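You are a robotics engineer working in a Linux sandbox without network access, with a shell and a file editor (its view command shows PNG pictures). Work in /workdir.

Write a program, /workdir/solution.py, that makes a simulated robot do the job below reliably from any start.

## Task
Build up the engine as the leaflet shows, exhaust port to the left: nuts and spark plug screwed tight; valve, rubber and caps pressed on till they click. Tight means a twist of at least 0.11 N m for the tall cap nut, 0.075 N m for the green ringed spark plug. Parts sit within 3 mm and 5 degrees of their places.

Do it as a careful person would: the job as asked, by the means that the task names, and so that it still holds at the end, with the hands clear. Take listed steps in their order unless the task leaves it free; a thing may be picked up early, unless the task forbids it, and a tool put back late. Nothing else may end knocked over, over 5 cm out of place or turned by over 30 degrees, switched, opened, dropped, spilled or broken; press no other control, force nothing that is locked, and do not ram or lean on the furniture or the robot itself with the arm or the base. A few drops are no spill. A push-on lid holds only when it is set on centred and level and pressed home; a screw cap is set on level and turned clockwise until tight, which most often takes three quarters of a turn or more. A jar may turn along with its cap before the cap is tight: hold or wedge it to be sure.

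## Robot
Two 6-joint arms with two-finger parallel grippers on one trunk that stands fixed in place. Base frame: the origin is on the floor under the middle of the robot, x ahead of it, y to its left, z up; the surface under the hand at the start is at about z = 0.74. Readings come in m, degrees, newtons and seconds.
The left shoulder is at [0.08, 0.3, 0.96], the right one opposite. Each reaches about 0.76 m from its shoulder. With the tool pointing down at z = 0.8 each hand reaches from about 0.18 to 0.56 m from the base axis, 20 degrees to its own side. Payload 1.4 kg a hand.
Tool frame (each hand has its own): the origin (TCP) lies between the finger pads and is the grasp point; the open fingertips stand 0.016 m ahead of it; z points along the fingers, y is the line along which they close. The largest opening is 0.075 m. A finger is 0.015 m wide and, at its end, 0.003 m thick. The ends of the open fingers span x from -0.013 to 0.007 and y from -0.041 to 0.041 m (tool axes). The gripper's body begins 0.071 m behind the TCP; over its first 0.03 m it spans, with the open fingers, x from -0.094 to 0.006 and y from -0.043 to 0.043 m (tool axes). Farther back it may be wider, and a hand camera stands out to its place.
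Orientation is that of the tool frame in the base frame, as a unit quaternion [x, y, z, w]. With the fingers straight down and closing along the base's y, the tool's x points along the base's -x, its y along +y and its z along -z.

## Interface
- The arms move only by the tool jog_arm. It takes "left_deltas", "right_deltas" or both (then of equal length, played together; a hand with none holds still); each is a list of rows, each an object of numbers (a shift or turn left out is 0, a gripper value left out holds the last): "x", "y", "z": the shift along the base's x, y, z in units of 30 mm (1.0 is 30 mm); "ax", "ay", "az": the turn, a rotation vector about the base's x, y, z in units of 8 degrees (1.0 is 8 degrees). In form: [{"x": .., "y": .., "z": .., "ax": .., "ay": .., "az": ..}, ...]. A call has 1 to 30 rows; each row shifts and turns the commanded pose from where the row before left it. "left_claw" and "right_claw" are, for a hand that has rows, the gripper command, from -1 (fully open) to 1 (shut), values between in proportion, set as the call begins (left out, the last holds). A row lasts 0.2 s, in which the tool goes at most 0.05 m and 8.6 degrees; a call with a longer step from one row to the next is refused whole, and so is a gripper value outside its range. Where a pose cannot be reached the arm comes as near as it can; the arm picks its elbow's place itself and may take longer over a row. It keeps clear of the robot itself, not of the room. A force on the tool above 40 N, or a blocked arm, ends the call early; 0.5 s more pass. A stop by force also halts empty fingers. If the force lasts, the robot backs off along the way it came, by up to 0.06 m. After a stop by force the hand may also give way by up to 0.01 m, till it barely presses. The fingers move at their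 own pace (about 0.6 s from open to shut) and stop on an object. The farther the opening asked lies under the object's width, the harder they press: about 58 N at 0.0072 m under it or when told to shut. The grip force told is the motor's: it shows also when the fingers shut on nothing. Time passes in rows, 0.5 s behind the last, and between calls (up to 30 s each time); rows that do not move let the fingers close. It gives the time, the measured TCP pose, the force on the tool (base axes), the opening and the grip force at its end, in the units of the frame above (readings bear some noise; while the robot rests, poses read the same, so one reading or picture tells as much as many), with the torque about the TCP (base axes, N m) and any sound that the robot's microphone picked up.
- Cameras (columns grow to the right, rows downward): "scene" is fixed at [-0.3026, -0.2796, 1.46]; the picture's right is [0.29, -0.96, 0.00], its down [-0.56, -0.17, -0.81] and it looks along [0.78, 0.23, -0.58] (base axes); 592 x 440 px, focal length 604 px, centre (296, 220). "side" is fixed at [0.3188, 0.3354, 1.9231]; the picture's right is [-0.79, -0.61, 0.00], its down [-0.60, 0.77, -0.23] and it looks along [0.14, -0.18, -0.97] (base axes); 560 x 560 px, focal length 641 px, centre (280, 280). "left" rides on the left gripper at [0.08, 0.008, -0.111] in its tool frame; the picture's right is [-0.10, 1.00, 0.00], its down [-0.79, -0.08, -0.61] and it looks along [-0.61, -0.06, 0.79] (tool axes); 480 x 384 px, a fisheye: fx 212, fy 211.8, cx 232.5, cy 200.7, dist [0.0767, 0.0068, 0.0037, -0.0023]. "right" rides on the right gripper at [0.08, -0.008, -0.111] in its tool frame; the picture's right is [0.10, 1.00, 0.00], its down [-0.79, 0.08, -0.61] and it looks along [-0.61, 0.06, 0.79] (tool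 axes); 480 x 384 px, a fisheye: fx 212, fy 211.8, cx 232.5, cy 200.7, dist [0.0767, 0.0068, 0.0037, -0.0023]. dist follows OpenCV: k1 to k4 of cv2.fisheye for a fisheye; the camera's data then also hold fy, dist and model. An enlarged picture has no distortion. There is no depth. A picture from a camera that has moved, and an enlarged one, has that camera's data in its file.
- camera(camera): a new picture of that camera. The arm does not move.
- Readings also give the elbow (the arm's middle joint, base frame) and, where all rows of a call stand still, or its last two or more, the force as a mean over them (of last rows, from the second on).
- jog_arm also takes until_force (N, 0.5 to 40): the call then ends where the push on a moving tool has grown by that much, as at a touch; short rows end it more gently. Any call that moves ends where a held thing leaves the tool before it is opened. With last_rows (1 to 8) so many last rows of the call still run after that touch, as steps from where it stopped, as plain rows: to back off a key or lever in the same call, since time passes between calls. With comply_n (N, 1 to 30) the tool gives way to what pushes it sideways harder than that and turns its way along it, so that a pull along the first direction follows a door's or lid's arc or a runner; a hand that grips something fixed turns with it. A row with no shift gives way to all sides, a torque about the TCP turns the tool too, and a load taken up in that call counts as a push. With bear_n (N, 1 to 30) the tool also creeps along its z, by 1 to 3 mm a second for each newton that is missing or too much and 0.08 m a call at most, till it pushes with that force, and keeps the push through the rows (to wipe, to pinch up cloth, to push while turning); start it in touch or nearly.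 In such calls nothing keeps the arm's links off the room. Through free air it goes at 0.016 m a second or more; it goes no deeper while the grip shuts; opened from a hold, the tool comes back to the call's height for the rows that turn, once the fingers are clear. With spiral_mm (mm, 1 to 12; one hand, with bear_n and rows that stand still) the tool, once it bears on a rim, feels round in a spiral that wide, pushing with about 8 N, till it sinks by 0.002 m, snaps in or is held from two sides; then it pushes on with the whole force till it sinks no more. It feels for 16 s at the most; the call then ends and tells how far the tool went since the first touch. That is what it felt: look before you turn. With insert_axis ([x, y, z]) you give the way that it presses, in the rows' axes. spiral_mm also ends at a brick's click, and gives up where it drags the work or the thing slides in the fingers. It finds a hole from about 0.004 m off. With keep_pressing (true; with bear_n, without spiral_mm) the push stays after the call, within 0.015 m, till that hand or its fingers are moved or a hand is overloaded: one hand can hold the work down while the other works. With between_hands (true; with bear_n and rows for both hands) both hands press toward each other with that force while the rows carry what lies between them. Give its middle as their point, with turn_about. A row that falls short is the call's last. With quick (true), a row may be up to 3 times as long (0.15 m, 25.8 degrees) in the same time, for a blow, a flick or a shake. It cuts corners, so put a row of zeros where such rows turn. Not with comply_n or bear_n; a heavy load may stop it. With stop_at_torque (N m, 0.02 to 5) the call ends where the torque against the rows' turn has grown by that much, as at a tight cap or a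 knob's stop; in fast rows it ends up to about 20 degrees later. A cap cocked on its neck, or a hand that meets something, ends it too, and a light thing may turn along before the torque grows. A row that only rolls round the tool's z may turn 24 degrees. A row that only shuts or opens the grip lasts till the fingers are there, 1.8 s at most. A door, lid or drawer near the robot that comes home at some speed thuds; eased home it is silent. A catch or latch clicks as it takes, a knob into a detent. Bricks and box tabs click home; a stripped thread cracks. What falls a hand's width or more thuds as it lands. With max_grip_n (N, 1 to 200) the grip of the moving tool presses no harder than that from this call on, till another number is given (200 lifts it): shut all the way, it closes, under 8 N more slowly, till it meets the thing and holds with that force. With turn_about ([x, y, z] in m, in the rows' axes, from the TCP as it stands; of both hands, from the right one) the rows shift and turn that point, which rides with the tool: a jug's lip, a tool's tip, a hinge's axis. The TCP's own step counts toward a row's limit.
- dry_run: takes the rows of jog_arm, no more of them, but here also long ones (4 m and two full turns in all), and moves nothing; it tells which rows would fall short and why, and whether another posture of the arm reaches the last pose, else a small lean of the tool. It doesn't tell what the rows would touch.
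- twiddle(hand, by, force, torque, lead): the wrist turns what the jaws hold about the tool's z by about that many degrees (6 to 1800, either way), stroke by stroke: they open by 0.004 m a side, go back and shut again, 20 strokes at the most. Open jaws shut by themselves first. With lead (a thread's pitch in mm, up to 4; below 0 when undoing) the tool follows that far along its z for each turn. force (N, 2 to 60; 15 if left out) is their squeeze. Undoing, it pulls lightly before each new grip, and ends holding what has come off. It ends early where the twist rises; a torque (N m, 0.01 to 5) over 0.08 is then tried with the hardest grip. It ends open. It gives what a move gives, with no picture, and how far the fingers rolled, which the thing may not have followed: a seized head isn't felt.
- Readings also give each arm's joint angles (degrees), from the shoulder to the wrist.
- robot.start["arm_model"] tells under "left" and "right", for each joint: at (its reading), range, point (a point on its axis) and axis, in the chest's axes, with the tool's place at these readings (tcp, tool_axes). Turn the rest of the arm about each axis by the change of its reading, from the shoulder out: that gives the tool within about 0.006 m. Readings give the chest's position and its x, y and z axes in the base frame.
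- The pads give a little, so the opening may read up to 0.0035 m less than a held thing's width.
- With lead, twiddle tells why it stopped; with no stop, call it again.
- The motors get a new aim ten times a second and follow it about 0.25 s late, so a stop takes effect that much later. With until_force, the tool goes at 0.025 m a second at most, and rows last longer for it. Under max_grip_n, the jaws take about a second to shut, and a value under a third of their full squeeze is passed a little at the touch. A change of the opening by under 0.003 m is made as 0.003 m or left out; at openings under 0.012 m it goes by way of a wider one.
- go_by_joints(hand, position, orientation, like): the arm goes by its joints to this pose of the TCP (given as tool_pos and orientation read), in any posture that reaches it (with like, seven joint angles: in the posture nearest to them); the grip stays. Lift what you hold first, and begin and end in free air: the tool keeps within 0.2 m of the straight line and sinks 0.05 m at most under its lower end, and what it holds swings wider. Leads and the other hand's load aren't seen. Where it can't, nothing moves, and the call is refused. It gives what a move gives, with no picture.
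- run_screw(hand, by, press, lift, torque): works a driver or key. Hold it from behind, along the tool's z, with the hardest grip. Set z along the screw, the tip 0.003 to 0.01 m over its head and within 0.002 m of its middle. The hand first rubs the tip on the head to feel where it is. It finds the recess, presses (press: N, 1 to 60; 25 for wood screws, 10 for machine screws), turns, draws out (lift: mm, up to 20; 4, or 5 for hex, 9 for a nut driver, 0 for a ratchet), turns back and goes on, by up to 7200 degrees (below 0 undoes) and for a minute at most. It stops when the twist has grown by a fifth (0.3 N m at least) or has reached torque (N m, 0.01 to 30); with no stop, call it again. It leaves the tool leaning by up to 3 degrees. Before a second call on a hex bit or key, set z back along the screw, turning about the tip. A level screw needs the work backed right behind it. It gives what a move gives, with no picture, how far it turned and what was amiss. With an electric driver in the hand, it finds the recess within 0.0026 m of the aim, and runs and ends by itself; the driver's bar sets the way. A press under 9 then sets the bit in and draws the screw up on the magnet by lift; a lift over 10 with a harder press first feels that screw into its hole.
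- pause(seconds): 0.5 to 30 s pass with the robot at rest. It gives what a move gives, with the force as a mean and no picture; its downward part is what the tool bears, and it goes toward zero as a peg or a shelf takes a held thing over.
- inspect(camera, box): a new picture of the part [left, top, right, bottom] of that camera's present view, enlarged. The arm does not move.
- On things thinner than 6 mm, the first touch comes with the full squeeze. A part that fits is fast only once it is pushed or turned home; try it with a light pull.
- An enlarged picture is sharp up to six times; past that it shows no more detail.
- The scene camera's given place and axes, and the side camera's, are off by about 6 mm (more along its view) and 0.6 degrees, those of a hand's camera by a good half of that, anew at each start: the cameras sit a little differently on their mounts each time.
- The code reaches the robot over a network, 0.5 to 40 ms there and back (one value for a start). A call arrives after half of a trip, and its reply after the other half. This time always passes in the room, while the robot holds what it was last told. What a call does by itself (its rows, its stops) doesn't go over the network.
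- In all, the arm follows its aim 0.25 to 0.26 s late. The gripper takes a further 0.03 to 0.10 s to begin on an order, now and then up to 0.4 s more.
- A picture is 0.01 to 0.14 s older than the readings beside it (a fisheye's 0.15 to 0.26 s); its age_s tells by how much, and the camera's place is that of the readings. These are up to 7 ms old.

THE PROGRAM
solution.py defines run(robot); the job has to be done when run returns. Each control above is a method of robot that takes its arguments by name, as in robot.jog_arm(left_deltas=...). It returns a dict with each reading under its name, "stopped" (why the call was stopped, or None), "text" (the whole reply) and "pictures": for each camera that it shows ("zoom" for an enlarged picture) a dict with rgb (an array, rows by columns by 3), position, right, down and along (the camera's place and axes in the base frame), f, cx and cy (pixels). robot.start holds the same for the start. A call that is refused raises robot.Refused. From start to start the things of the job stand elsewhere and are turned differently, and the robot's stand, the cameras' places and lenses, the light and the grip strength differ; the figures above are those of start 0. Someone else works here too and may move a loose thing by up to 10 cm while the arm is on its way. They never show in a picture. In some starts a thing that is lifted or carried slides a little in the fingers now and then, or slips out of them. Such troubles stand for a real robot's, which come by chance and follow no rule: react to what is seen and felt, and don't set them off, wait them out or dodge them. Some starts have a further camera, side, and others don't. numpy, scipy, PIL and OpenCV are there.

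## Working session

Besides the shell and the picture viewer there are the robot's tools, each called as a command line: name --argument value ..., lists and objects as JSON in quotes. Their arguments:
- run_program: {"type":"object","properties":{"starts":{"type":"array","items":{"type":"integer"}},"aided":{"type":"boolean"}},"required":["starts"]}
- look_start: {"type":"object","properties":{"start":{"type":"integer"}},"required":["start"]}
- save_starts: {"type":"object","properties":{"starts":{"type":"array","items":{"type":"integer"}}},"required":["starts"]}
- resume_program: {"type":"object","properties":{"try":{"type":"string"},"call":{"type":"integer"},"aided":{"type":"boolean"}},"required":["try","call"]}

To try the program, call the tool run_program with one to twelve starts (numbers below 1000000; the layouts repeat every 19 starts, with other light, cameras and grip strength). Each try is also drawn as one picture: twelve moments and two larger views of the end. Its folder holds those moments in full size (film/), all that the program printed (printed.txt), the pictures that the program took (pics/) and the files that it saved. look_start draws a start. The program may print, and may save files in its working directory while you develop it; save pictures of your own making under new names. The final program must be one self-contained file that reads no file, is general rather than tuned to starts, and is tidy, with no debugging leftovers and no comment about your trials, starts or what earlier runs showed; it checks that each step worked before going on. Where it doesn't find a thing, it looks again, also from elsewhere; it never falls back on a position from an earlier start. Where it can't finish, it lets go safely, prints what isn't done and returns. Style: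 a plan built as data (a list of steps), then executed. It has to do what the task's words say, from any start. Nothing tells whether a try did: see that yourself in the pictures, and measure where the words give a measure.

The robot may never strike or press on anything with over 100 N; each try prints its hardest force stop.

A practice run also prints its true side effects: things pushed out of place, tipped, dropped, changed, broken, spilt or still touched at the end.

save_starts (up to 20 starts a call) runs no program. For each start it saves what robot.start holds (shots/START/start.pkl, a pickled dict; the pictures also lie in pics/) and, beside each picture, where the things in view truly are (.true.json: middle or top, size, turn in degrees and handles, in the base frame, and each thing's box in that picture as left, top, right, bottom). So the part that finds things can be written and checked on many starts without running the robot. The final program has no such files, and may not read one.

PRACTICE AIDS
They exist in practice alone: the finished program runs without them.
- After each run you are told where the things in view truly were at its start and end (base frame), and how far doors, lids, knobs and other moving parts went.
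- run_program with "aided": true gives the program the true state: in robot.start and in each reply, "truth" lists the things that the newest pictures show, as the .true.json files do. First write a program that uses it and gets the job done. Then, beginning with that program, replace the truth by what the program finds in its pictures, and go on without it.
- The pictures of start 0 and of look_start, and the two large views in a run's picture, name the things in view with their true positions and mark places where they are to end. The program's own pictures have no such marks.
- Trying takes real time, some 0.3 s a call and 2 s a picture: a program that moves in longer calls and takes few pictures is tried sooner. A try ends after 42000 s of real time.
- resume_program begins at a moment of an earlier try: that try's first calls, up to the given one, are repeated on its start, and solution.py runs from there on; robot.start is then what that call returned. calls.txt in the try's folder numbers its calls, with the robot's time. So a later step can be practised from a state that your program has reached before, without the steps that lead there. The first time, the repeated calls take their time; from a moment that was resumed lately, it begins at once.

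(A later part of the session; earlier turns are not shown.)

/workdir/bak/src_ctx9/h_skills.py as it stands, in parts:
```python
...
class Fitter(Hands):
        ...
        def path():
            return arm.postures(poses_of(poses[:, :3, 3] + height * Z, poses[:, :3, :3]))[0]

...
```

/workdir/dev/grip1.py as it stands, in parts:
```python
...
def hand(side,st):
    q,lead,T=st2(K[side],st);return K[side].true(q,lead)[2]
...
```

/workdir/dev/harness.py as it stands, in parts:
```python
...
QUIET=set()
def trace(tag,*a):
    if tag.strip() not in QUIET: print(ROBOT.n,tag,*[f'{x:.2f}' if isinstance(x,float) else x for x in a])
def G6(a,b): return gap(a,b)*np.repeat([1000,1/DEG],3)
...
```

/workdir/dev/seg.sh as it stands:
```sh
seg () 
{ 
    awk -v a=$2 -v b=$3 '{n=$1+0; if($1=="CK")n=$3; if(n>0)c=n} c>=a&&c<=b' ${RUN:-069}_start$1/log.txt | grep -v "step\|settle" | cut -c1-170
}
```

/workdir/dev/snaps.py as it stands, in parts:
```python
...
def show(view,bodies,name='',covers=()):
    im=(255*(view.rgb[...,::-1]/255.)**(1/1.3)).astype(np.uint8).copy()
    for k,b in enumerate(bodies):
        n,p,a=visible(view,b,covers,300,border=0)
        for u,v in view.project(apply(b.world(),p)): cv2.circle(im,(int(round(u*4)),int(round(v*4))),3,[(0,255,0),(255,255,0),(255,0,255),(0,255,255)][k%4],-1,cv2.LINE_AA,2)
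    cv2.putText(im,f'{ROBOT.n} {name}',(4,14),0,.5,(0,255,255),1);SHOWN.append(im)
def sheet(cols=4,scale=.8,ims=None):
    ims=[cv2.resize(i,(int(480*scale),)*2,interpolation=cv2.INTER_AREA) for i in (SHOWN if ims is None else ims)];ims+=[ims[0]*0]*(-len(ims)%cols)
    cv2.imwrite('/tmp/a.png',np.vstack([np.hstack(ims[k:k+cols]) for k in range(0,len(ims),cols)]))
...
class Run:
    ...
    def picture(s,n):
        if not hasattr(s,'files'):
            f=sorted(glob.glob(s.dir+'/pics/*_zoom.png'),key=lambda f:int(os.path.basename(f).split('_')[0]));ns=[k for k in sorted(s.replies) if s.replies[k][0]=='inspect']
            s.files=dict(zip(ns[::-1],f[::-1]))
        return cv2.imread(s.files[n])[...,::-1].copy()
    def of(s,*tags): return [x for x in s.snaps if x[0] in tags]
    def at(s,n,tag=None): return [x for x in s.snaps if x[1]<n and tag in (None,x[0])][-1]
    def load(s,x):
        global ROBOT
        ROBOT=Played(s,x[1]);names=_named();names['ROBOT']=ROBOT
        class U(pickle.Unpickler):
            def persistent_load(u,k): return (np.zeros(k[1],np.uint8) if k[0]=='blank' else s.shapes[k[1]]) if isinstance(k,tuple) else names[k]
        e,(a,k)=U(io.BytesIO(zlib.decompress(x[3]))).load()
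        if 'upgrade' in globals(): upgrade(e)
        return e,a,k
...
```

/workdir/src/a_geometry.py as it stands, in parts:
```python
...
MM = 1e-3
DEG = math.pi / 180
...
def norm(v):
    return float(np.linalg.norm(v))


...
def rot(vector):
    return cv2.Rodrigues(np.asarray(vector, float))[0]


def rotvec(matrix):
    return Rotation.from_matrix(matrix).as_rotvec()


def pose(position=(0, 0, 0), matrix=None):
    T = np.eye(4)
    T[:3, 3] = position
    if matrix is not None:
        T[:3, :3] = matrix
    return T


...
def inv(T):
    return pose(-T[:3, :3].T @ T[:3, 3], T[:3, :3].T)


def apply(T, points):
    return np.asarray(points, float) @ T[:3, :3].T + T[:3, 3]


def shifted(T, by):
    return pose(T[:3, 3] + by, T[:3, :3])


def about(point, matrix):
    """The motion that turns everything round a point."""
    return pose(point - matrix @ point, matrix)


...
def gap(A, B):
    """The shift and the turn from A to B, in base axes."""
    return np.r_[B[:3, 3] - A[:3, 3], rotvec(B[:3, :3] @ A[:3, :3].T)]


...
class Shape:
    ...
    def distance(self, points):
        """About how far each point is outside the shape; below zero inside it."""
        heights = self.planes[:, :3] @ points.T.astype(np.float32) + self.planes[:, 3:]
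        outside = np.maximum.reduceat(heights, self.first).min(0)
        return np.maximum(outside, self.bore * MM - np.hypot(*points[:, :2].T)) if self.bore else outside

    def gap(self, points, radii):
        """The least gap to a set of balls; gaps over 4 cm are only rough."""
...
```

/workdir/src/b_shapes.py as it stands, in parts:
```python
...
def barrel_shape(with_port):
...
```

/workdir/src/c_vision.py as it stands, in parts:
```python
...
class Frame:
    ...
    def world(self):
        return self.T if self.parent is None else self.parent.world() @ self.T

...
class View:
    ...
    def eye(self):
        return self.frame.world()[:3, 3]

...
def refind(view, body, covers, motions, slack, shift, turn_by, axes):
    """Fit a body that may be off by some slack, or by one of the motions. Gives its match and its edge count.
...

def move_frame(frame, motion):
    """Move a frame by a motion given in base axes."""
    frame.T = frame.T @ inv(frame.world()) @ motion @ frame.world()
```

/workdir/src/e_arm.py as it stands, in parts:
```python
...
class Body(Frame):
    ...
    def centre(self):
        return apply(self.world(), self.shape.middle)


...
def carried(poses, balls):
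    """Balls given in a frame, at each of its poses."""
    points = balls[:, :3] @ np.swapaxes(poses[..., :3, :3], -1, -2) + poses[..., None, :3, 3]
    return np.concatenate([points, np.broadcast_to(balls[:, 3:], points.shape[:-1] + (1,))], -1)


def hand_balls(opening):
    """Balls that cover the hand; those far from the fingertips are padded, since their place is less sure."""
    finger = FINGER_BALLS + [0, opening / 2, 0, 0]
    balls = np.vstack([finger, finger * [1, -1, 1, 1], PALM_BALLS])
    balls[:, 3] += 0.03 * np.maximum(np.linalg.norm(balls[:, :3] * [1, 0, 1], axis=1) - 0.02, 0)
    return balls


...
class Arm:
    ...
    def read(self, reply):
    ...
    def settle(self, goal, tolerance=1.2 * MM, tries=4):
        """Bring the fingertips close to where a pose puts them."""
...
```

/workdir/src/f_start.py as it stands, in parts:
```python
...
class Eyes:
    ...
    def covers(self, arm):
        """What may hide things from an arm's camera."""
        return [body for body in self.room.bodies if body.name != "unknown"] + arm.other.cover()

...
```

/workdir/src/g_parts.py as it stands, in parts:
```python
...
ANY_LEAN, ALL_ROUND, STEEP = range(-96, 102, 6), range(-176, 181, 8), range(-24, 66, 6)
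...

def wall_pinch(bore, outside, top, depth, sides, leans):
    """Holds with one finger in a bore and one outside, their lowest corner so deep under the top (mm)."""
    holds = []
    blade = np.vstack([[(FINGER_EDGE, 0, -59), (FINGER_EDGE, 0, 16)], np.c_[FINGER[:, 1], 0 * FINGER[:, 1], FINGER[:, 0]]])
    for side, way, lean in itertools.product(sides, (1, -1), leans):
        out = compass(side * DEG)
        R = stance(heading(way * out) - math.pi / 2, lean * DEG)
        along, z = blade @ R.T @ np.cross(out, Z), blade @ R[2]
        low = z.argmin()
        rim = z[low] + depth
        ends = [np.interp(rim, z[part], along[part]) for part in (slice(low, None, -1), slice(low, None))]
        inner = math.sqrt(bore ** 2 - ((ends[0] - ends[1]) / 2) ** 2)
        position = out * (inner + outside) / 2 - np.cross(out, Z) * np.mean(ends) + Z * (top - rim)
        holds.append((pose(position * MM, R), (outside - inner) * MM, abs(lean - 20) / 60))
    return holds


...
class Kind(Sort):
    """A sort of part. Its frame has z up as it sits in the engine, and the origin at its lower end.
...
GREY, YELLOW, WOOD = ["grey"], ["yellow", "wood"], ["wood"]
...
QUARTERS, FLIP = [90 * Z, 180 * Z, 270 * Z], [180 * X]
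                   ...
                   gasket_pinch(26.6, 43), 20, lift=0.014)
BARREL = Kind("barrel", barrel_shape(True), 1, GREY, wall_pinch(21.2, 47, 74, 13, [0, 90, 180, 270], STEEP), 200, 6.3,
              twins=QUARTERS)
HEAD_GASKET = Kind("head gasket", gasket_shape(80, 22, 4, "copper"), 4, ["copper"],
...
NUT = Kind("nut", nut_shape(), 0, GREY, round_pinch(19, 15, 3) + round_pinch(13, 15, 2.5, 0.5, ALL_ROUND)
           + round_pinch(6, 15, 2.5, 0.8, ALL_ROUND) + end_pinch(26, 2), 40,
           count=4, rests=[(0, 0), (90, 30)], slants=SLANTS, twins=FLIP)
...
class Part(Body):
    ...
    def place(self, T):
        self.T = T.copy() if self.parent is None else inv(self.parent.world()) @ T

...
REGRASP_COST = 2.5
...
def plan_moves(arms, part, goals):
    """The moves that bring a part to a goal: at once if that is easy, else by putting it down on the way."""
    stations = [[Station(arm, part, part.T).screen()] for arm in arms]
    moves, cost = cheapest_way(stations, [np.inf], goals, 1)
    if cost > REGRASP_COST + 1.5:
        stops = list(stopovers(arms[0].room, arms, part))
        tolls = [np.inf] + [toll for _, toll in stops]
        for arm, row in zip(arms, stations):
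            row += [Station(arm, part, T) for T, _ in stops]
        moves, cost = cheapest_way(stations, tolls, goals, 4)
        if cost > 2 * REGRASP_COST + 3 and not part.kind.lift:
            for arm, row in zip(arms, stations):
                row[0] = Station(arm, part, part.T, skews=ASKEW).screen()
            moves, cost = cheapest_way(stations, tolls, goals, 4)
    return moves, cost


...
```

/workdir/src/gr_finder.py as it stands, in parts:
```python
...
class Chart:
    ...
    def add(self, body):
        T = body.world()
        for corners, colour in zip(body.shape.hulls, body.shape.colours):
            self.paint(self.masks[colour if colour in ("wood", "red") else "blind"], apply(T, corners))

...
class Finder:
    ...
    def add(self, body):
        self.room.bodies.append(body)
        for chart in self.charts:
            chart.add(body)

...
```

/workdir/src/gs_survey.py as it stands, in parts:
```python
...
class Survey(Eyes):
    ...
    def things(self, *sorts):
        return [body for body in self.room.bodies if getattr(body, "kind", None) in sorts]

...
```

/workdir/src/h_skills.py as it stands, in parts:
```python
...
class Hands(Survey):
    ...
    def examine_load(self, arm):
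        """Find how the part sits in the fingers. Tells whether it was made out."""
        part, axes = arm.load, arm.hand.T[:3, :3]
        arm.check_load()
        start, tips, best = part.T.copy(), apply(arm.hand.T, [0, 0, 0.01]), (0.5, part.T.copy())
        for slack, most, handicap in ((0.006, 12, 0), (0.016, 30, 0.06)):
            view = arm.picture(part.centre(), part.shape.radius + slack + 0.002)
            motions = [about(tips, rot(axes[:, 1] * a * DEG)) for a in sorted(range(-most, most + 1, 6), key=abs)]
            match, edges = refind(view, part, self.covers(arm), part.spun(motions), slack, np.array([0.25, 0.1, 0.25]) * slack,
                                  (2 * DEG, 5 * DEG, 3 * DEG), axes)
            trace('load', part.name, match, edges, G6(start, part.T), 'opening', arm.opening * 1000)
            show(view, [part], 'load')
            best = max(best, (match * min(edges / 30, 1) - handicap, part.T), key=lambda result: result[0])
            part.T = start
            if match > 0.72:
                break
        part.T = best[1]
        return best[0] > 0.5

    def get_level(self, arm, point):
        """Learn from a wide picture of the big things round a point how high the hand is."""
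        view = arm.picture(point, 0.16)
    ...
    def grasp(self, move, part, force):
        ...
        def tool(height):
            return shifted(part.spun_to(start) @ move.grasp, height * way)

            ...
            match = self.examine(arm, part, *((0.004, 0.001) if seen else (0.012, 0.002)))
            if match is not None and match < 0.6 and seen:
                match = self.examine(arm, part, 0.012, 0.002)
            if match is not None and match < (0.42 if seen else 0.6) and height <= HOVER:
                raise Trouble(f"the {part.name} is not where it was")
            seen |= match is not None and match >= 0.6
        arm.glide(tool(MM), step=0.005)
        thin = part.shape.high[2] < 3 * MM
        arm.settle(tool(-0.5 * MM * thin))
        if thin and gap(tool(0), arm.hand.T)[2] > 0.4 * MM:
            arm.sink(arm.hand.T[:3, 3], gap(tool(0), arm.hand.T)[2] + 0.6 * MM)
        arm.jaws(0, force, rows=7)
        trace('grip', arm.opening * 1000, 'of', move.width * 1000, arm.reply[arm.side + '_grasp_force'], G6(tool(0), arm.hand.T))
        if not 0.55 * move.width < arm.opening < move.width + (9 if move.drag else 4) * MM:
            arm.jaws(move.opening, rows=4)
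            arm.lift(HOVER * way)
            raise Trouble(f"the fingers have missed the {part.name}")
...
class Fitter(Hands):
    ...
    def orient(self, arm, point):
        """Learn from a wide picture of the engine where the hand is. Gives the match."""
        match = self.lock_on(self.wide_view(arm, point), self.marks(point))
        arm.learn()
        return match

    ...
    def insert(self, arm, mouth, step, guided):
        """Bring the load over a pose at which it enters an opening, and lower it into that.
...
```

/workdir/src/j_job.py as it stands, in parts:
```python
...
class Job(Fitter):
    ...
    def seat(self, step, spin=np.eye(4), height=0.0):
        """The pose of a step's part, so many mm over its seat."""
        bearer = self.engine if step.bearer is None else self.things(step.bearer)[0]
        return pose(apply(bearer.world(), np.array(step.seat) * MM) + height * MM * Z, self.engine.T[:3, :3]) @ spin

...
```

View /tmp/a.png

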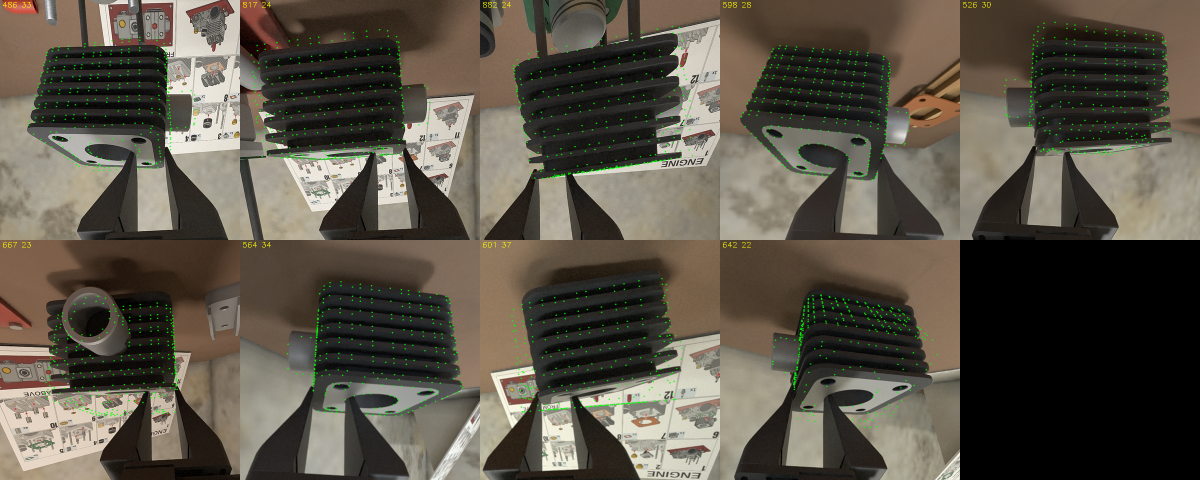

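```bash
cd /workdir/dev; cat > t79.py <<'E'
exec(open('snaps.py').read())
import time
rng=np.random.default_rng(0)
for s,n in ((33,485),(24,816),(24,856),(28,597),(30,525),(23,666),(34,700),(37,600),(22,640)):
    R=Run(f'069_start{s}')
    xs=[x for x in R.of('examine_load') if x[2]==6 and x[1]>=n-1] or [x for x in R.of('examine_load') if x[2]==6]
    for x in xs:
        e,a,k=R.load(x);arm=a[0]
        if arm.load.kind is BARREL and (arm.opening<arm.gripped-.0012): break
    part=arm.load;axes=arm.hand.T[:3,:3];start=part.T.copy();tips=apply(arm.hand.T,[0,0,.01]);W=part.world()
    arm.picture(part.centre(),.07)
    try: view=arm.picture(part.centre(),.07)
    except StopIteration: e,a,k=R.load(x);arm=a[0];part=arm.load;view=arm.picture(part.centre(),.07)
    res=[];t=time.time()
    for k in range(150):
        r=rng.uniform(-1,1,3)*[9,22,9]+[0,-12,0];sh=axes@(rng.uniform(-1,1,3)*[8,2,8])*MM
        part.place(shifted(about(tips,rot(axes@r*DEG)),sh)@W)
        m,ed=refind(view,part,e.covers(arm),[np.eye(4)],.008,np.array([4,2,4])*MM,(4*DEG,5*DEG,4*DEG),axes)
        res.append((m,k,part.T.copy()))
    res.sort(key=lambda r:-r[0]);m,base,part.T=res[0]
    M=part.T@inv(start)
    print(s,x[1],'op %.1f'%(arm.opening*1000),np.array([r[0] for r in res[:12]]),'rot',rotvec(M[:3,:3])/DEG,'tip',(apply(M,[0,0,.01])-[0,0,.01])*1000,'%.1fs'%(time.time()-t))
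    show(view,[part],str(s))
sheet(5,.5)
E
python3 t79.py
```

```text
33 484 op 25.4 [0.71 0.67 0.66 0.64 0.6  0.6  0.57 0.55 0.55 0.54 0.54 0.54] rot [ -4.15 -21.08   4.89] tip [ 9.37 -1.36  1.96] 4.1s
24 815 op 24.8 [0.67 0.66 0.65 0.64 0.63 0.61 0.59 0.59 0.58 0.57 0.57 0.56] rot [-2.65 -6.63 -2.85] tip [ 3.78  1.27 11.8 ] 4.3s
24 880 op 25.2 [0.85 0.83 0.83 0.82 0.75 0.73 0.68 0.65 0.63 0.62 0.62 0.61] rot [3.17 1.25 0.39] tip [-2.43 -0.94  1.01] 4.3s
28 596 op 27.3 [0.92 0.92 0.92 0.92 0.92 0.92 0.92 0.91 0.91 0.87 0.69 0.65] rot [ -5.27 -17.03  -0.77] tip [ 0.75 -0.92  4.36] 4.4s
30 524 op 25.8 [0.91 0.74 0.64 0.62 0.61 0.56 0.56 0.54 0.52 0.52 0.52 0.51] rot [ 7.26 -9.21 -5.05] tip [3.84 2.04 7.66] 3.9s
23 665 op 25.0 [0.77 0.66 0.65 0.62 0.6  0.59 0.58 0.58 0.58 0.57 0.57 0.56] rot [-1.84 -6.27 -0.46] tip [ 2.83 -1.07 11.62] 3.8s
34 562 op 27.3 [0.83 0.7  0.7  0.67 0.65 0.65 0.62 0.62 0.59 0.57 0.57 0.55] rot [-0.5  -4.26 -0.61] tip [-0.07  0.42  4.16] 4.0s
37 599 op 28.1 [0.6  0.57 0.54 0.54 0.53 0.53 0.53 0.53 0.52 0.5  0.5  0.49] rot [ 9.55 -3.02  0.69] tip [7.86 4.03 2.88] 4.1s
22 640 op 28.1 [0.83 0.67 0.61 0.61 0.6  0.59 0.58 0.58 0.57 0.56 0.56 0.55] rot [  7.89 -19.96   2.46] tip [0.65 1.44 5.12] 4.0s
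```

View /tmp/a.png

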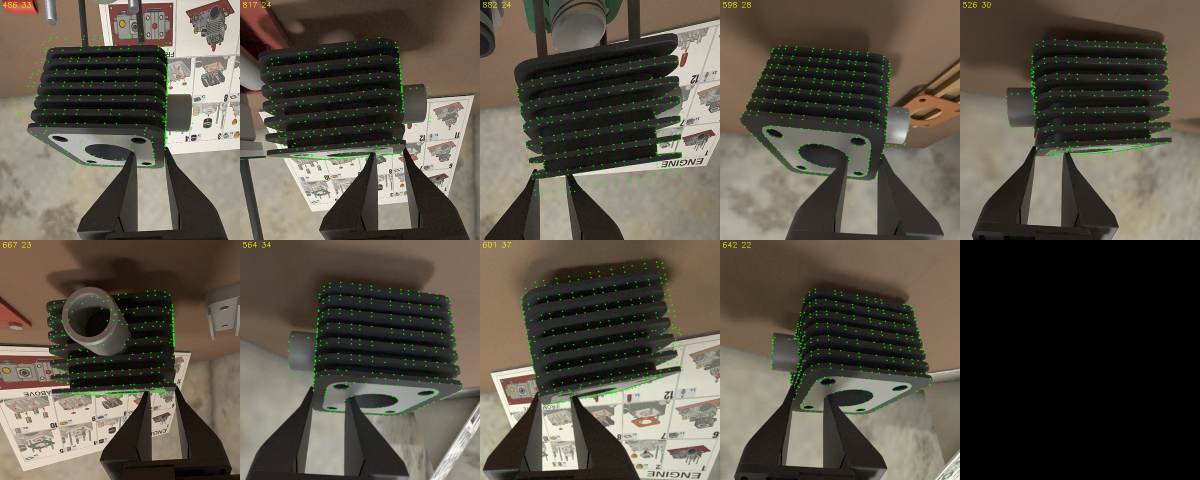

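```bash
cd /workdir; cat > /tmp/e1.py <<'E'
import sys;sys.path.insert(0,'/workdir/dev');from sub import *
G,H,E,R,S='src/g_parts.py','src/h_skills.py','src/e_arm.py','src/gr_finder.py','src/gs_survey.py'
sub(G,'''def wall_pinch(bore, outside, top, depth, sides, leans):
    """Holds with one finger in a bore and one outside, their lowest corner so deep under the top (mm)."""''',
'''def wall_pinch(bore, outside, top, depth, sides, leans, wedging=0.0):
    """Holds with one finger in a bore and one outside, their lowest corner so deep under the top (mm).

    The finger is a blade whose middle slants by 21 degrees; the further that is from upright, the more the bore's
    rim wedges it out."""''')
sub(G,'''        holds.append((pose(position * MM, R), (outside - inner) * MM, abs(lean - 20) / 60))''',
'''        slant = abs(lean - 21)
        holds.append((pose(position * MM, R), (outside - inner) * MM, slant / 60 + wedging * max(slant - 12, 0) ** 2))''')
sub(G,'''BARREL = Kind("barrel", barrel_shape(True), 1, GREY, wall_pinch(21.2, 47, 74, 13, [0, 90, 180, 270], STEEP), 200, 6.3,
              twins=QUARTERS)''','''BARREL = Kind("barrel", barrel_shape(True), 1, GREY,
              wall_pinch(21.2, 47, 74, 13.5, [0, 90, 180, 270], range(0, 61, 3), 0.04), 200, 6.3, twins=QUARTERS)''')
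sub(G,"if cost > 2 * REGRASP_COST + 3 and not part.kind.lift:","if cost > 2 * REGRASP_COST + 3 and not part.shape.bore:")
sub(H,'''        part.T = best[1]
        return best[0] > 0.5
''','''        part.T = best[1]
        if part.kind.weight and best[0] < 0.72:
            return hunt(view, part, self.covers(arm), tips, axes, best[0]) > 0.6
        return best[0] > 0.5
''')
sub('src/c_vision.py','''def move_frame(''','''def hunt(view, body, covers, pivot, axes, known):
    """Fit a body that has slipped about a pivot from many first guesses, the later ones drawn round the best so far.

    Gives its match; that of its present pose is known."""
    chance, start, best = np.random.default_rng(0), body.T.copy(), (known, body.T.copy())
    for count in range(240):
        body.T = (start if count < 100 or count % 3 == 0 else best[1]).copy()
        shift, turn_by = chance.normal(0, [[5 * MM, 1.5 * MM, 5 * MM], [5 * DEG, 10 * DEG, 4 * DEG]]) @ axes.T
        move_frame(body, shifted(about(pivot, rot(turn_by)), shift))
        match = refind(view, body, covers, [np.eye(4)], 0.008, np.array([4, 2, 4]) * MM, 4 * DEG, axes)[0]
        best = max(best, (match, body.T), key=lambda result: result[0])
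        if best[0] > 0.82:
            break
    body.T = best[1]
    trace('hunt', count, best[0], G6(start, body.T))
    return best[0]


def move_frame(''')
sub(H,"arm.settle(tool(-0.5 * MM * thin))","arm.settle(tool(-0.5 * MM * thin), tries=9)")
E
python3 /tmp/e1.py; grep -n "bore" src/b_shapes.py src/a_geometry.py | head; cd dev; cat > t80.py <<'E'
exec(open('snaps.py').read())
for s,n in ((33,485),(24,816),(24,856),(28,597),(30,525),(23,666),(34,700),(37,600),(22,640)):
    R=Run(f'069_start{s}')
    xs=[x for x in R.of('examine_load') if x[2]==6 and x[1]>=n-1] or [x for x in R.of('examine_load') if x[2]==6]
    for x in xs:
        e,a,k=R.load(x);arm=a[0]
        if arm.load.kind is BARREL and (arm.opening<arm.gripped-.0012): break
    QUIET.add('load');e.examine_load(arm)
E
python3 t80.py
```

```text
src/b_shapes.py:90:def gasket_shape(width, bore, hole, colour):
src/b_shapes.py:94:        s.ring(bore, z)
src/b_shapes.py:97:    s.bore = bore
src/b_shapes.py:117:    s.bore = 21.2
src/a_geometry.py:146:        self.bore, self.floors = 0.0, []
src/a_geometry.py:269:        return np.maximum(outside, self.bore * MM - np.hypot(*points[:, :2].T)) if self.bore else outside
486 hunt 133 0.96 [ -9.5    6.48  25.57  -4.44 -16.58   4.89]
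817 hunt 239 0.80 [-53.66  -5.42  22.43   5.01 -50.56   0.99]
598 hunt 100 0.92 [-15.45   3.36  20.57  -5.26 -17.02  -0.77]
526 hunt 76 0.91 [ 0.58 -7.87 20.98  7.28 -9.27 -5.06]
667 hunt 172 0.83 [ 5.47 -0.14  6.21  0.38  7.05  0.34]
564 hunt 5 0.84 [-0.97  0.26  1.28 -0.06  1.61 -0.  ]
601 hunt 188 0.84 [ 5.98 -1.52 10.69 12.37 -1.74  2.32]
642 hunt 119 0.83 [-17.27  -3.15  26.31   7.94 -19.96   2.46]
```

```bash
cd /workdir; cat > /tmp/e2.py <<'E'
import sys;sys.path.insert(0,'/workdir/dev');from sub import *
sub('src/c_vision.py','''        best = max(best, (match, body.T), key=lambda result: result[0])
        if best[0] > 0.82:''','''        best = max(best, (match - 0.5 * norm(gap(start, body.T)[3:]) ** 2, body.T), key=lambda result: result[0])
        if best[0] > 0.82:''')
E
python3 /tmp/e2.py; cd dev; python3 t80.py; cd ../runs; . ../dev/seg.sh; seg 22 2195 2270 | cut -c1-130
```

```text
486 hunt 133 0.91 [ -9.5    6.48  25.57  -4.44 -16.58   4.89]
817 hunt 239 0.69 [-3.63 -1.76 -2.52  2.83 13.25  1.08]
598 hunt 100 0.87 [-15.45   3.36  20.57  -5.26 -17.02  -0.77]
526 hunt 76 0.89 [ 0.58 -7.87 20.98  7.28 -9.27 -5.06]
667 hunt 172 0.82 [ 5.47 -0.14  6.21  0.38  7.05  0.34]
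564 hunt 5 0.84 [-0.97  0.26  1.28 -0.06  1.61 -0.  ]
601 hunt 239 0.82 [ 5.98 -1.52 10.69 12.37 -1.74  2.32]
642 hunt 239 0.76 [-17.24  -3.25  26.09   7.98 -20.     2.47]
2195   twist 0.09 12.20 [-0.15  0.77  2.61 -0.44 -0.17  0.62]
2196   twist 0.10 11.80 [-0.24  0.84  2.45 -0.06 -0.21  0.61]
2200   twist 0.13 12.60 [-2.83  0.11 -1.42 -0.42  0.14  0.7 ]
2201   twist 0.11 12.60 [-2.62  1.58 -1.24  0.05  0.53  0.82]
2205   twist 0.14 12.60 [-1.1   0.82  0.89 -0.53  0.14  0.81]
2206   twist 0.07 12.60 [-1.17  1.04  1.03  0.03  0.22  0.76]
2211   twist 0.12 0.40 [-14.02  -4.02  -8.23  -1.64   3.03   1.38]
nut: the fingers have missed it in a stroke
CK call 2211 t 2469 cpu 350 trouble
2214 lock right [0.88] [-0.28  2.55 -0.88  0.27  0.09  0.26]
2215 locate nut [0.71 0.45 0.7  0.84 0.59 0.84 0.84 0.39 0.84 0.72 0.44 0.72] [ 0.42  0.47 -3.91  0.4  -0.44 -6.63]
2215 stroke right 17 36.00
2219 lock right [0.87] [-0.64 -1.19 -2.65 -0.09 -0.17 -0.04]
2220 gauge 0.81 [ 0.13  0.06 -0.25] tilt 0.49 phase 39.16
2223   twist 0.13 24.10 [ 4.33  0.67 -3.33 -0.01 -0.66  0.21]
2224   twist 0.10 24.10 [ 3.98  3.46 -5.94  0.85 -0.31 -0.09]
2227   twist 0.16 13.30 [-0.69  0.52 -0.29 -0.35 -0.3   0.83]
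2228   twist 0.10 12.60 [-1.08  1.29 -0.17 -0.04  0.1   0.2 ]
2232   twist 0.12 12.20 [-2.09  0.25  0.91 -0.32  0.08  0.77]
2233   twist 0.12 12.20 [-2.12  1.31  1.09  0.19  0.41  1.  ]
2238   twist 0.14 0.00 [-14.16  -5.23  -7.89  -2.03   3.18   1.14]
nut: the fingers have missed it in a stroke
CK call 2238 t 2524 cpu 352 trouble
2241 lock right [0.88] [ 0.75  1.87 -0.66  0.43  0.04  0.18]
2242 locate nut [0.62 0.37 0.6  0.83 0.43 0.83 0.83 0.33 0.83 0.65 0.45 0.65] [ 1.2   0.73 -4.81  0.25 -0.43 48.38]
2242 stroke right 17 36.00
2247 lock right [0.86] [-1.03 -1.28 -2.12 -0.09 -0.19 -0.02]
2248 gauge 0.79 [ 0.44  0.02 -0.51] tilt 0.27 phase 32.62
2250   twist 0.11 24.10 [ 2.29  1.83 -2.93  0.25 -0.8   0.09]
2251   twist 0.07 24.10 [ 3.62  3.54 -5.73  0.77 -0.42  0.12]
2254   twist 0.17 12.60 [-0.89  0.46 -0.2  -0.43 -0.14  1.25]
2255   twist 0.27 12.90 [-1.01  0.77 -0.42 -0.28  0.18  1.4 ]
2259   twist 0.29 13.70 [-0.88  0.75  1.03 -0.48  0.08  1.49]
2260   twist 0.03 12.60 [-1.74  1.19  0.86  0.39  0.2   0.21]
2265   twist 0.13 0.00 [-14.95  -4.06  -8.55  -1.89   3.27   1.33]
nut: the fingers have missed it in a stroke
CK call 2265 t 2578 cpu 354 trouble
FAILED [(14, 'nut')]
```

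```bash
cd /workdir/runs; f(){ echo "-- $1"; awk -v a=$2 -v b=$3 '$1>=a && $1<=b' 069_start$1/log.txt | grep -v "examine" | sed 's/boost.*//; s/  */ /g' | cut -c1-130; }; f 22 2256 2265; f 24 2143 2151; f 24 2163 2169;  f 24 2514 2520; f 36 2300 2312; f 36 2340 2346; sed -n '2261,2265p' 069_start22/replies.txt | cut -c1-330
```

```text
-- 22
2257 settle [ 5.23 11.84 1.42 0.51 -0.49 0.28]
2258 step right [ 0.97 0. 0. -2.62 0. 0. ] share [0.95 nan nan 0.91 nan nan] 
2258 settle [ 1.3 -0.61 -0.6 0. 0.18 -0.06]
2259 twist 0.29 13.70 [-0.88 0.75 1.03 -0.48 0.08 1.49]
2260 twist 0.03 12.60 [-1.74 1.19 0.86 0.39 0.2 0.21]
2262 settle [17.59 13.66 0.22 0.87 -1.37 0.43]
2263 step right [ 0.55 0. 0.49 -5.84 0. 0. ] share [0.81 nan 1.55 0.05 nan nan] 
2263 settle [23.04 7.96 4.47 0.58 -1.8 0.16]
2264 step right [ 0. 0. -0.75 -5.16 1.16 0. ] share [ nan nan 1.06 -0.07 -0.03 nan] 
2265 twist 0.13 0.00 [-14.95 -4.06 -8.55 -1.89 3.27 1.33]
-- 24
2143 step right [ 1.52 0. 1.21 -4.77 0. 0. ] share [0.99 nan 1.6 1.03 nan nan] 
2143 settle [ 2.93 -0.19 8.02 0.2 -0.33 0.1 ]
2144 step right [ 0. -0.93 0. 0. 0. -2.46] share [ nan 1.22 nan nan nan 0.9 ] 
2145 twist 0.14 12.30 [ 1.22 0.98 3.97 -0.29 -0.6 0.22]
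2146 twist 0.13 12.30 [ 1.8 0.08 4.89 -0.15 -0.75 0.36]
2148 settle [16.03 16.83 -1.34 0.53 -1.83 0.88]
2149 step right [ 1.31 0. 0.97 -6.17 0. -1.27] share [1.01 nan 2.11 0. nan 0. ] 
2149 settle [29.17 7.11 8.94 0.53 -2.64 0.36]
2150 step right [ 0. 0. -1.64 -5.6 1.12 -1.28] share [ nan nan 0.75 0.12 0.18 0.15] 
2151 twist 0.09 0.00 [-20.57 -1.98 -8.39 -2. 4.42 1.57]
-- 24
2163 twist 0.10 23.80 [ 2.2 1.25 -2.52 -0.11 -0.4 0.27]
2164 twist 0.14 23.80 [ 3.93 3.76 -5.08 0.98 -0.14 0.09]
2166 settle [17.49 11.38 0.19 0.59 -1.57 0.56]
2167 step right [ 1.27 0. 0. -5.29 2.15 0. ] share [ 0.55 nan nan -0.06 0.91 nan] 
2167 settle [18.48 11. 2.15 1.24 -1.39 0.51]
2168 step right [ 0. 0. 0.57 -5.66 -1.53 -0.87] share [ nan nan 0.6 -0.02 0.43 -0.02] 
2169 twist 0.13 0.00 [-17.23 -4.87 -9.18 -2.24 3.68 1.3 ]
-- 24
2514 twist 0.12 24.80 [-11.94 -19.48 -5.13 -4.83 2.87 -1.14]
2515 twist 0.12 24.80 [-15.44 -17.35 -3.61 -4.41 4.52 0.06]
2517 settle [-15.77 -0.47 -10.22 -0.15 2.07 0.02]
2518 step right [ 0. 0. 1.41 2.65 -0.97 1.17] share [ nan nan 0.43 -0.49 2.01 0.33] 
2518 settle [-16.65 -3.95 -9.36 -0.81 2. -0.1 ]
2519 step right [0.46 0. 0. 4.79 2. 0.78] share [-0.27 nan nan 0.04 0.1 0.25] 
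2520 twist 0.11 0.00 [-3.67 -9.62 -7.89 -2.3 1.54 -0.55]
-- 36
2302 lock right [0.91] [-1.26 -1.08 -0.41 0.21 0.13 0.05]
2303 gauge 0.82 [-0.03 -0.09 5.6 ] tilt 0.05 phase 58.57
2304 settle [-1.2 0.99 -3.44 -0.15 0.01 0.01]
2305 step right [0.61 0. 0. 0. 1.99 1.31] share [0.76 nan nan nan 0.75 0.99] 
2305 settle [-0.21 0.07 1.51 0.29 -0.23 0.32]
2306 twist 0.15 23.20 [ -7.12 -20.18 -6.71 -4.96 2.09 -1.9 ]
2307 twist 0.06 23.20 [-11.8 -19.92 -6.01 -5.58 4.38 -0.2 ]
2309 settle [-16.65 2.24 -7.21 -0.06 1.75 0.17]
2310 step right [0.88 0. 0. 4.09 0.9 0.85] share [0.21 nan nan 0.26 2.13 0.18] 
2310 settle [-16.83 5.15 -5. 0.57 1.67 0.42]
2311 step right [0.96 0. 0. 3.56 0. 1.04] share [0.07 nan nan 0.01 nan 0.48] 
2312 twist 0.15 0.00 [ -3.14 -11.04 -9.39 -2.31 1.08 -1.08]
-- 36
2340 twist 0.16 23.70 [ -8.16 -19.97 -6.84 -5.03 2.08 -1.64]
2341 twist 0.07 23.70 [-11.21 -16.45 -5.47 -4.8 3.71 0.27]
2343 settle [-15.45 2.3 -8.93 -0.04 1.76 0.25]
2344 step right [ 0. 0. 1.79 1.76 -2.46 0.86] share [ nan nan 0.54 -0.49 0.61 -0.03] 
2344 settle [-15.78 4.43 -7.04 -0.48 1.61 0.23]
2345 step right [1.14 0. 0. 3.68 1.19 0.82] share [0.23 nan nan 0.05 1.91 0.49] 
2346 twist 0.12 0.00 [ -2.8 -10.44 -10.45 -2.35 1.04 -0.98]
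2261 jog_arm {'right_deltas': 22, 'right_claw': 0.36, 'max_grip_n': 200} stopped=None | t: 2570.7 / right joints allow a turn about the tool's z of: [180.0, -50.0] / stops so far: 1
2262 go_by_joints {'hand': 'right', 'position': [0.4951273351120143, -0.01677177968555589, 0.9431338257967333], 'orientation': [0.696125469806767, -0.6435816838598031, -0.21741416874111333, -0.23225637928181703], 'like': [26.8, 43.8, 0.0, 52.4, 67.8, 58.8, -60.5]} stopped=None | t: 2571.4 / stops so far: 1
2263 jog_arm {'right_deltas': 3} stopped=None | t: 2572.6 / right joints allow a turn about the tool's z of: [180.0, -50.0] / stops so far: 1
2264 jog_arm {'right_deltas': 3} stopped=None | t: 2573.7 / right joints allow a turn about the tool's z of: [180.0, -50.0] / stops so far: 1
2265 jog_arm {'right_deltas': 20, 'right_claw': 1.0, 'max_grip_n': 22} stopped=None | t: 2578.2 / right joints allow a turn about the tool's z of: [80.0, -150.0] / stops so far: 1
```

```bash
cd /workdir/dev; cat > t81.py <<'E'
exec(open('snaps.py').read())
def near(e,a,T,op,skip=()):
    B=carried(T,hand_balls(op));out=[]
    for b in e.room.bodies:
        if b in skip: continue
        d=b.shape.distance(apply(inv(b.world()),B[:,:3]))-B[:,3];k=d.argmin()
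        if d[k]<.006: out.append((b.name,round(d[k]*1000,1),(hand_balls(op)[k,:3]*1000).round().astype(int).tolist(),(apply(inv(e.engine.T),B[k,:3])*1000).round().astype(int).tolist()))
    return out
for s,ns in ((36,(2305,2306,2307,2308,2311)),(24,(2514,2516)),(22,(2260,2261,2264)),(24,(2146,2147,2150))):
    R=Run(f'069_start{s}');x=R.at(ns[0],'gauge');e,a,k=R.load(x);arm=a[0];part=a[1];seat=a[2]
    e.orient(arm,seat[:3,3])
    print('==',s,'seat',(apply(inv(e.engine.T),seat[:3,3])*1000).round(),[ (b.name,(apply(inv(e.engine.T),b.world()[:3,3])*1000).round().tolist()) for b in e.things(NUT) if b.fitted])
    for n in ns:
        r=R.replies[n][1];arm.command=None;arm.read(r)
        print(n,'q',(arm.q/DEG).round(),'tip',(apply(inv(e.engine.T),apply(arm.hand.T,[0,0,.0125]))*1000).round(),'y',(e.engine.T[:3,:3].T@arm.hand.T[:3,1]).round(2),'F',r['right_ft_force'],near(e,arm,arm.hand.T,arm.opening))
E
python3 t81.py | grep -v lock; sed -n 121,140p ../src/b_shapes.py; grep -n "^STUD" ../src/*.py
```

```text
== 36 seat [-29.  29. 174.] [('nut', [29.0, 29.0, 174.0]), ('nut', [-29.0, -29.0, 173.0]), ('nut', [29.0, -29.0, 174.0])]
2305 q [ 16.  49.  51.  60.  43. -63.] tip [-29.  30. 200.] y [ 0.65 -0.76  0.01] F [10.5, 1.6, 0.9] [('head', np.float64(3.5), [6, 15, 16], [-19, 19, 193]), ('nut', np.float64(1.9), [-3, 13, 10], [-21, 20, 203])]
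2306 q [ 35.  29.  88.  22. 124.  20.] tip [ -8.  39. 194.] y [-0.76 -0.64 -0.09] F [-9.4, -8.7, 1.1] [('head', np.float64(2.0), [5, 15, 13], [-17, 28, 188]), ('nut', np.float64(5.6), [2, -16, -9], [15, 34, 206]), ('nut', np.float64(-0.5), [-9, 15, 6], [-21, 29, 203])]
2307 q [ 39.  49.  51.  65. 143.  56.] tip [ -5.  35. 195.] y [-0.97 -0.2  -0.12] F [-10.7, -11.6, -0.8] [('head', np.float64(2.2), [6, 14, 16], [-18, 32, 186]), ('nut', np.float64(6.0), [5, -15, 13], [10, 35, 192]), ('nut', np.float64(-0.3), [-9, 15, 6], [-21, 32, 204])]
2308 q [ 15.  49.  51.  56.  42. -65.] tip [-39.  43. 208.] y [ 0.66 -0.75 -0.09] F [-9.5, -1.2, -2.9] [('nut', np.float64(-2.3), [6, 14, 16], [-30, 33, 200])]
2311 q [ 16.  49.  51.  57.  44. -64.] tip [-37.  44. 205.] y [ 0.65 -0.76 -0.08] F [-4.2, -1.9, -1.5] [('nut', np.float64(-2.6), [3, 14, 16], [-29, 33, 200])]
== 24 seat [-29.  29. 174.] [('nut', [29.0, 29.0, 173.0]), ('nut', [-29.0, -29.0, 174.0]), ('nut', [29.0, -29.0, 173.0])]
2514 q [ 30.  31.  81.  27. 121.  31.] tip [ -5.  35. 196.] y [-0.8  -0.59 -0.09] F [-12.0, -9.1, 0.2] [('head', np.float64(1.4), [6, 15, 16], [-16, 26, 188]), ('nut', np.float64(5.0), [3, -15, -3], [14, 33, 206]), ('nut', np.float64(-0.0), [-10, 16, 10], [-21, 30, 203])]
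2516 q [ 13.  49.  47.  55.  48. -57.] tip [-41.  40. 211.] y [ 0.6  -0.79 -0.1 ] F [-11.9, -0.5, -2.9] [('nut', np.float64(-1.4), [6, 15, 16], [-31, 29, 203])]
== 22 seat [-29. -29. 174.] [('nut', [29.0, 29.0, 173.0])]
2260 q [ 42.  45.  50.  65. 124.  64.] tip [-28. -31. 196.] y [-0.95 -0.32  0.  ] F [-9.5, -9.5, 0.6] [('engine', np.float64(5.3), [6, -6, 16], [-22, -31, 190]), ('head', np.float64(4.6), [6, -9, 16], [-19, -30, 189]), ('nut', np.float64(-1.5), [3, 6, 16], [-34, -33, 191])]
2261 q [ 27.  44.  52.  68.  59. -61.] tip [ -6. -31. 194.] y [ 0.73 -0.68  0.07] F [-12.9, -6.5, -0.6] [('head', np.float64(-0.2), [6, -14, 16], [-15, -20, 187]), ('nut', np.float64(0.9), [-10, -15, 10], [-22, -26, 200])]
2264 q [ 28.  44.  52.  68.  58. -61.] tip [ -7. -38. 191.] y [ 0.74 -0.67  0.08] F [-11.0, -6.2, 1.6] [('engine', np.float64(5.5), [-3, -14, 16], [-21, -32, 189]), ('head', np.float64(-1.3), [6, -14, 16], [-16, -27, 184]), ('nut', np.float64(0.2), [-9, -15, 6], [-21, -31, 200])]
== 24 seat [-29. -29. 174.] [('nut', [29.0, 29.0, 173.0])]
2146 q [ 38.  46.  51.  61. 131.  68.] tip [-30. -27. 199.] y [-0.97 -0.23  0.  ] F [-7.6, -9.1, 0.1] [('head', np.float64(6.0), [6, -9, 16], [-21, -26, 193]), ('nut', np.float64(-0.9), [5, -7, 10], [-22, -30, 198])]
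2147 q [ 19.  45.  53.  65.  53. -56.] tip [ -6. -30. 194.] y [ 0.65 -0.76  0.09] F [-14.1, -4.5, -1.2] [('head', np.float64(-0.3), [3, -15, 16], [-15, -20, 189]), ('nut', np.float64(1.9), [-10, -15, 10], [-21, -22, 201])]
2150 q [ 21.  45.  54.  64.  52. -56.] tip [ -9. -41. 190.] y [ 0.67 -0.74  0.09] F [-17.5, -4.4, -0.8] [('engine', np.float64(4.7), [-3, -15, 16], [-22, -33, 188]), ('head', np.float64(-0.7), [6, -12, 16], [-15, -31, 183]), ('nut', np.float64(-1.3), [-9, -15, 6], [-22, -31, 199])]
def head_shape():
    s = Shape(2.0)
    s.slab(94, 94, 12, 0, 12, "grey")
    s.ring(7.6, 12)
    for x, y in STUDS:
        s.ring(4.4, 12, at(x, y))
    sideways = pose(matrix=np.c_[Y, Z, X])
    for side in (1, -1):
        for x, end, top in ((15.1, 46, 14.7), (43, 40, 12.9)):
            outline = np.array([(-end, 12), (end, 12), (end, 18.7), (top, 32), (-top, 32), (-end, 18.7)])
            s.prism(outline, side * x - 1.5, side * x + 1.5, "grey", sideways)
        s.prism(np.array([(17, 12), (46, 12), (46, 18.7), (17, 30.6)]) * [side, 1], -1.5, 1.5, "grey", sideways)
    return s.finish()


def washer_shape():
    s = Shape(0.8)
    s.lathe([(8, 0), (8, 2.5)], "yellow")
    s.ring(3.9, 0)
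    s.ring(3.9, 2.5)
../src/b_shapes.py:3:STUDS = [(29, 29), (-29, -29), (29, -29), (-29, 29)]
```

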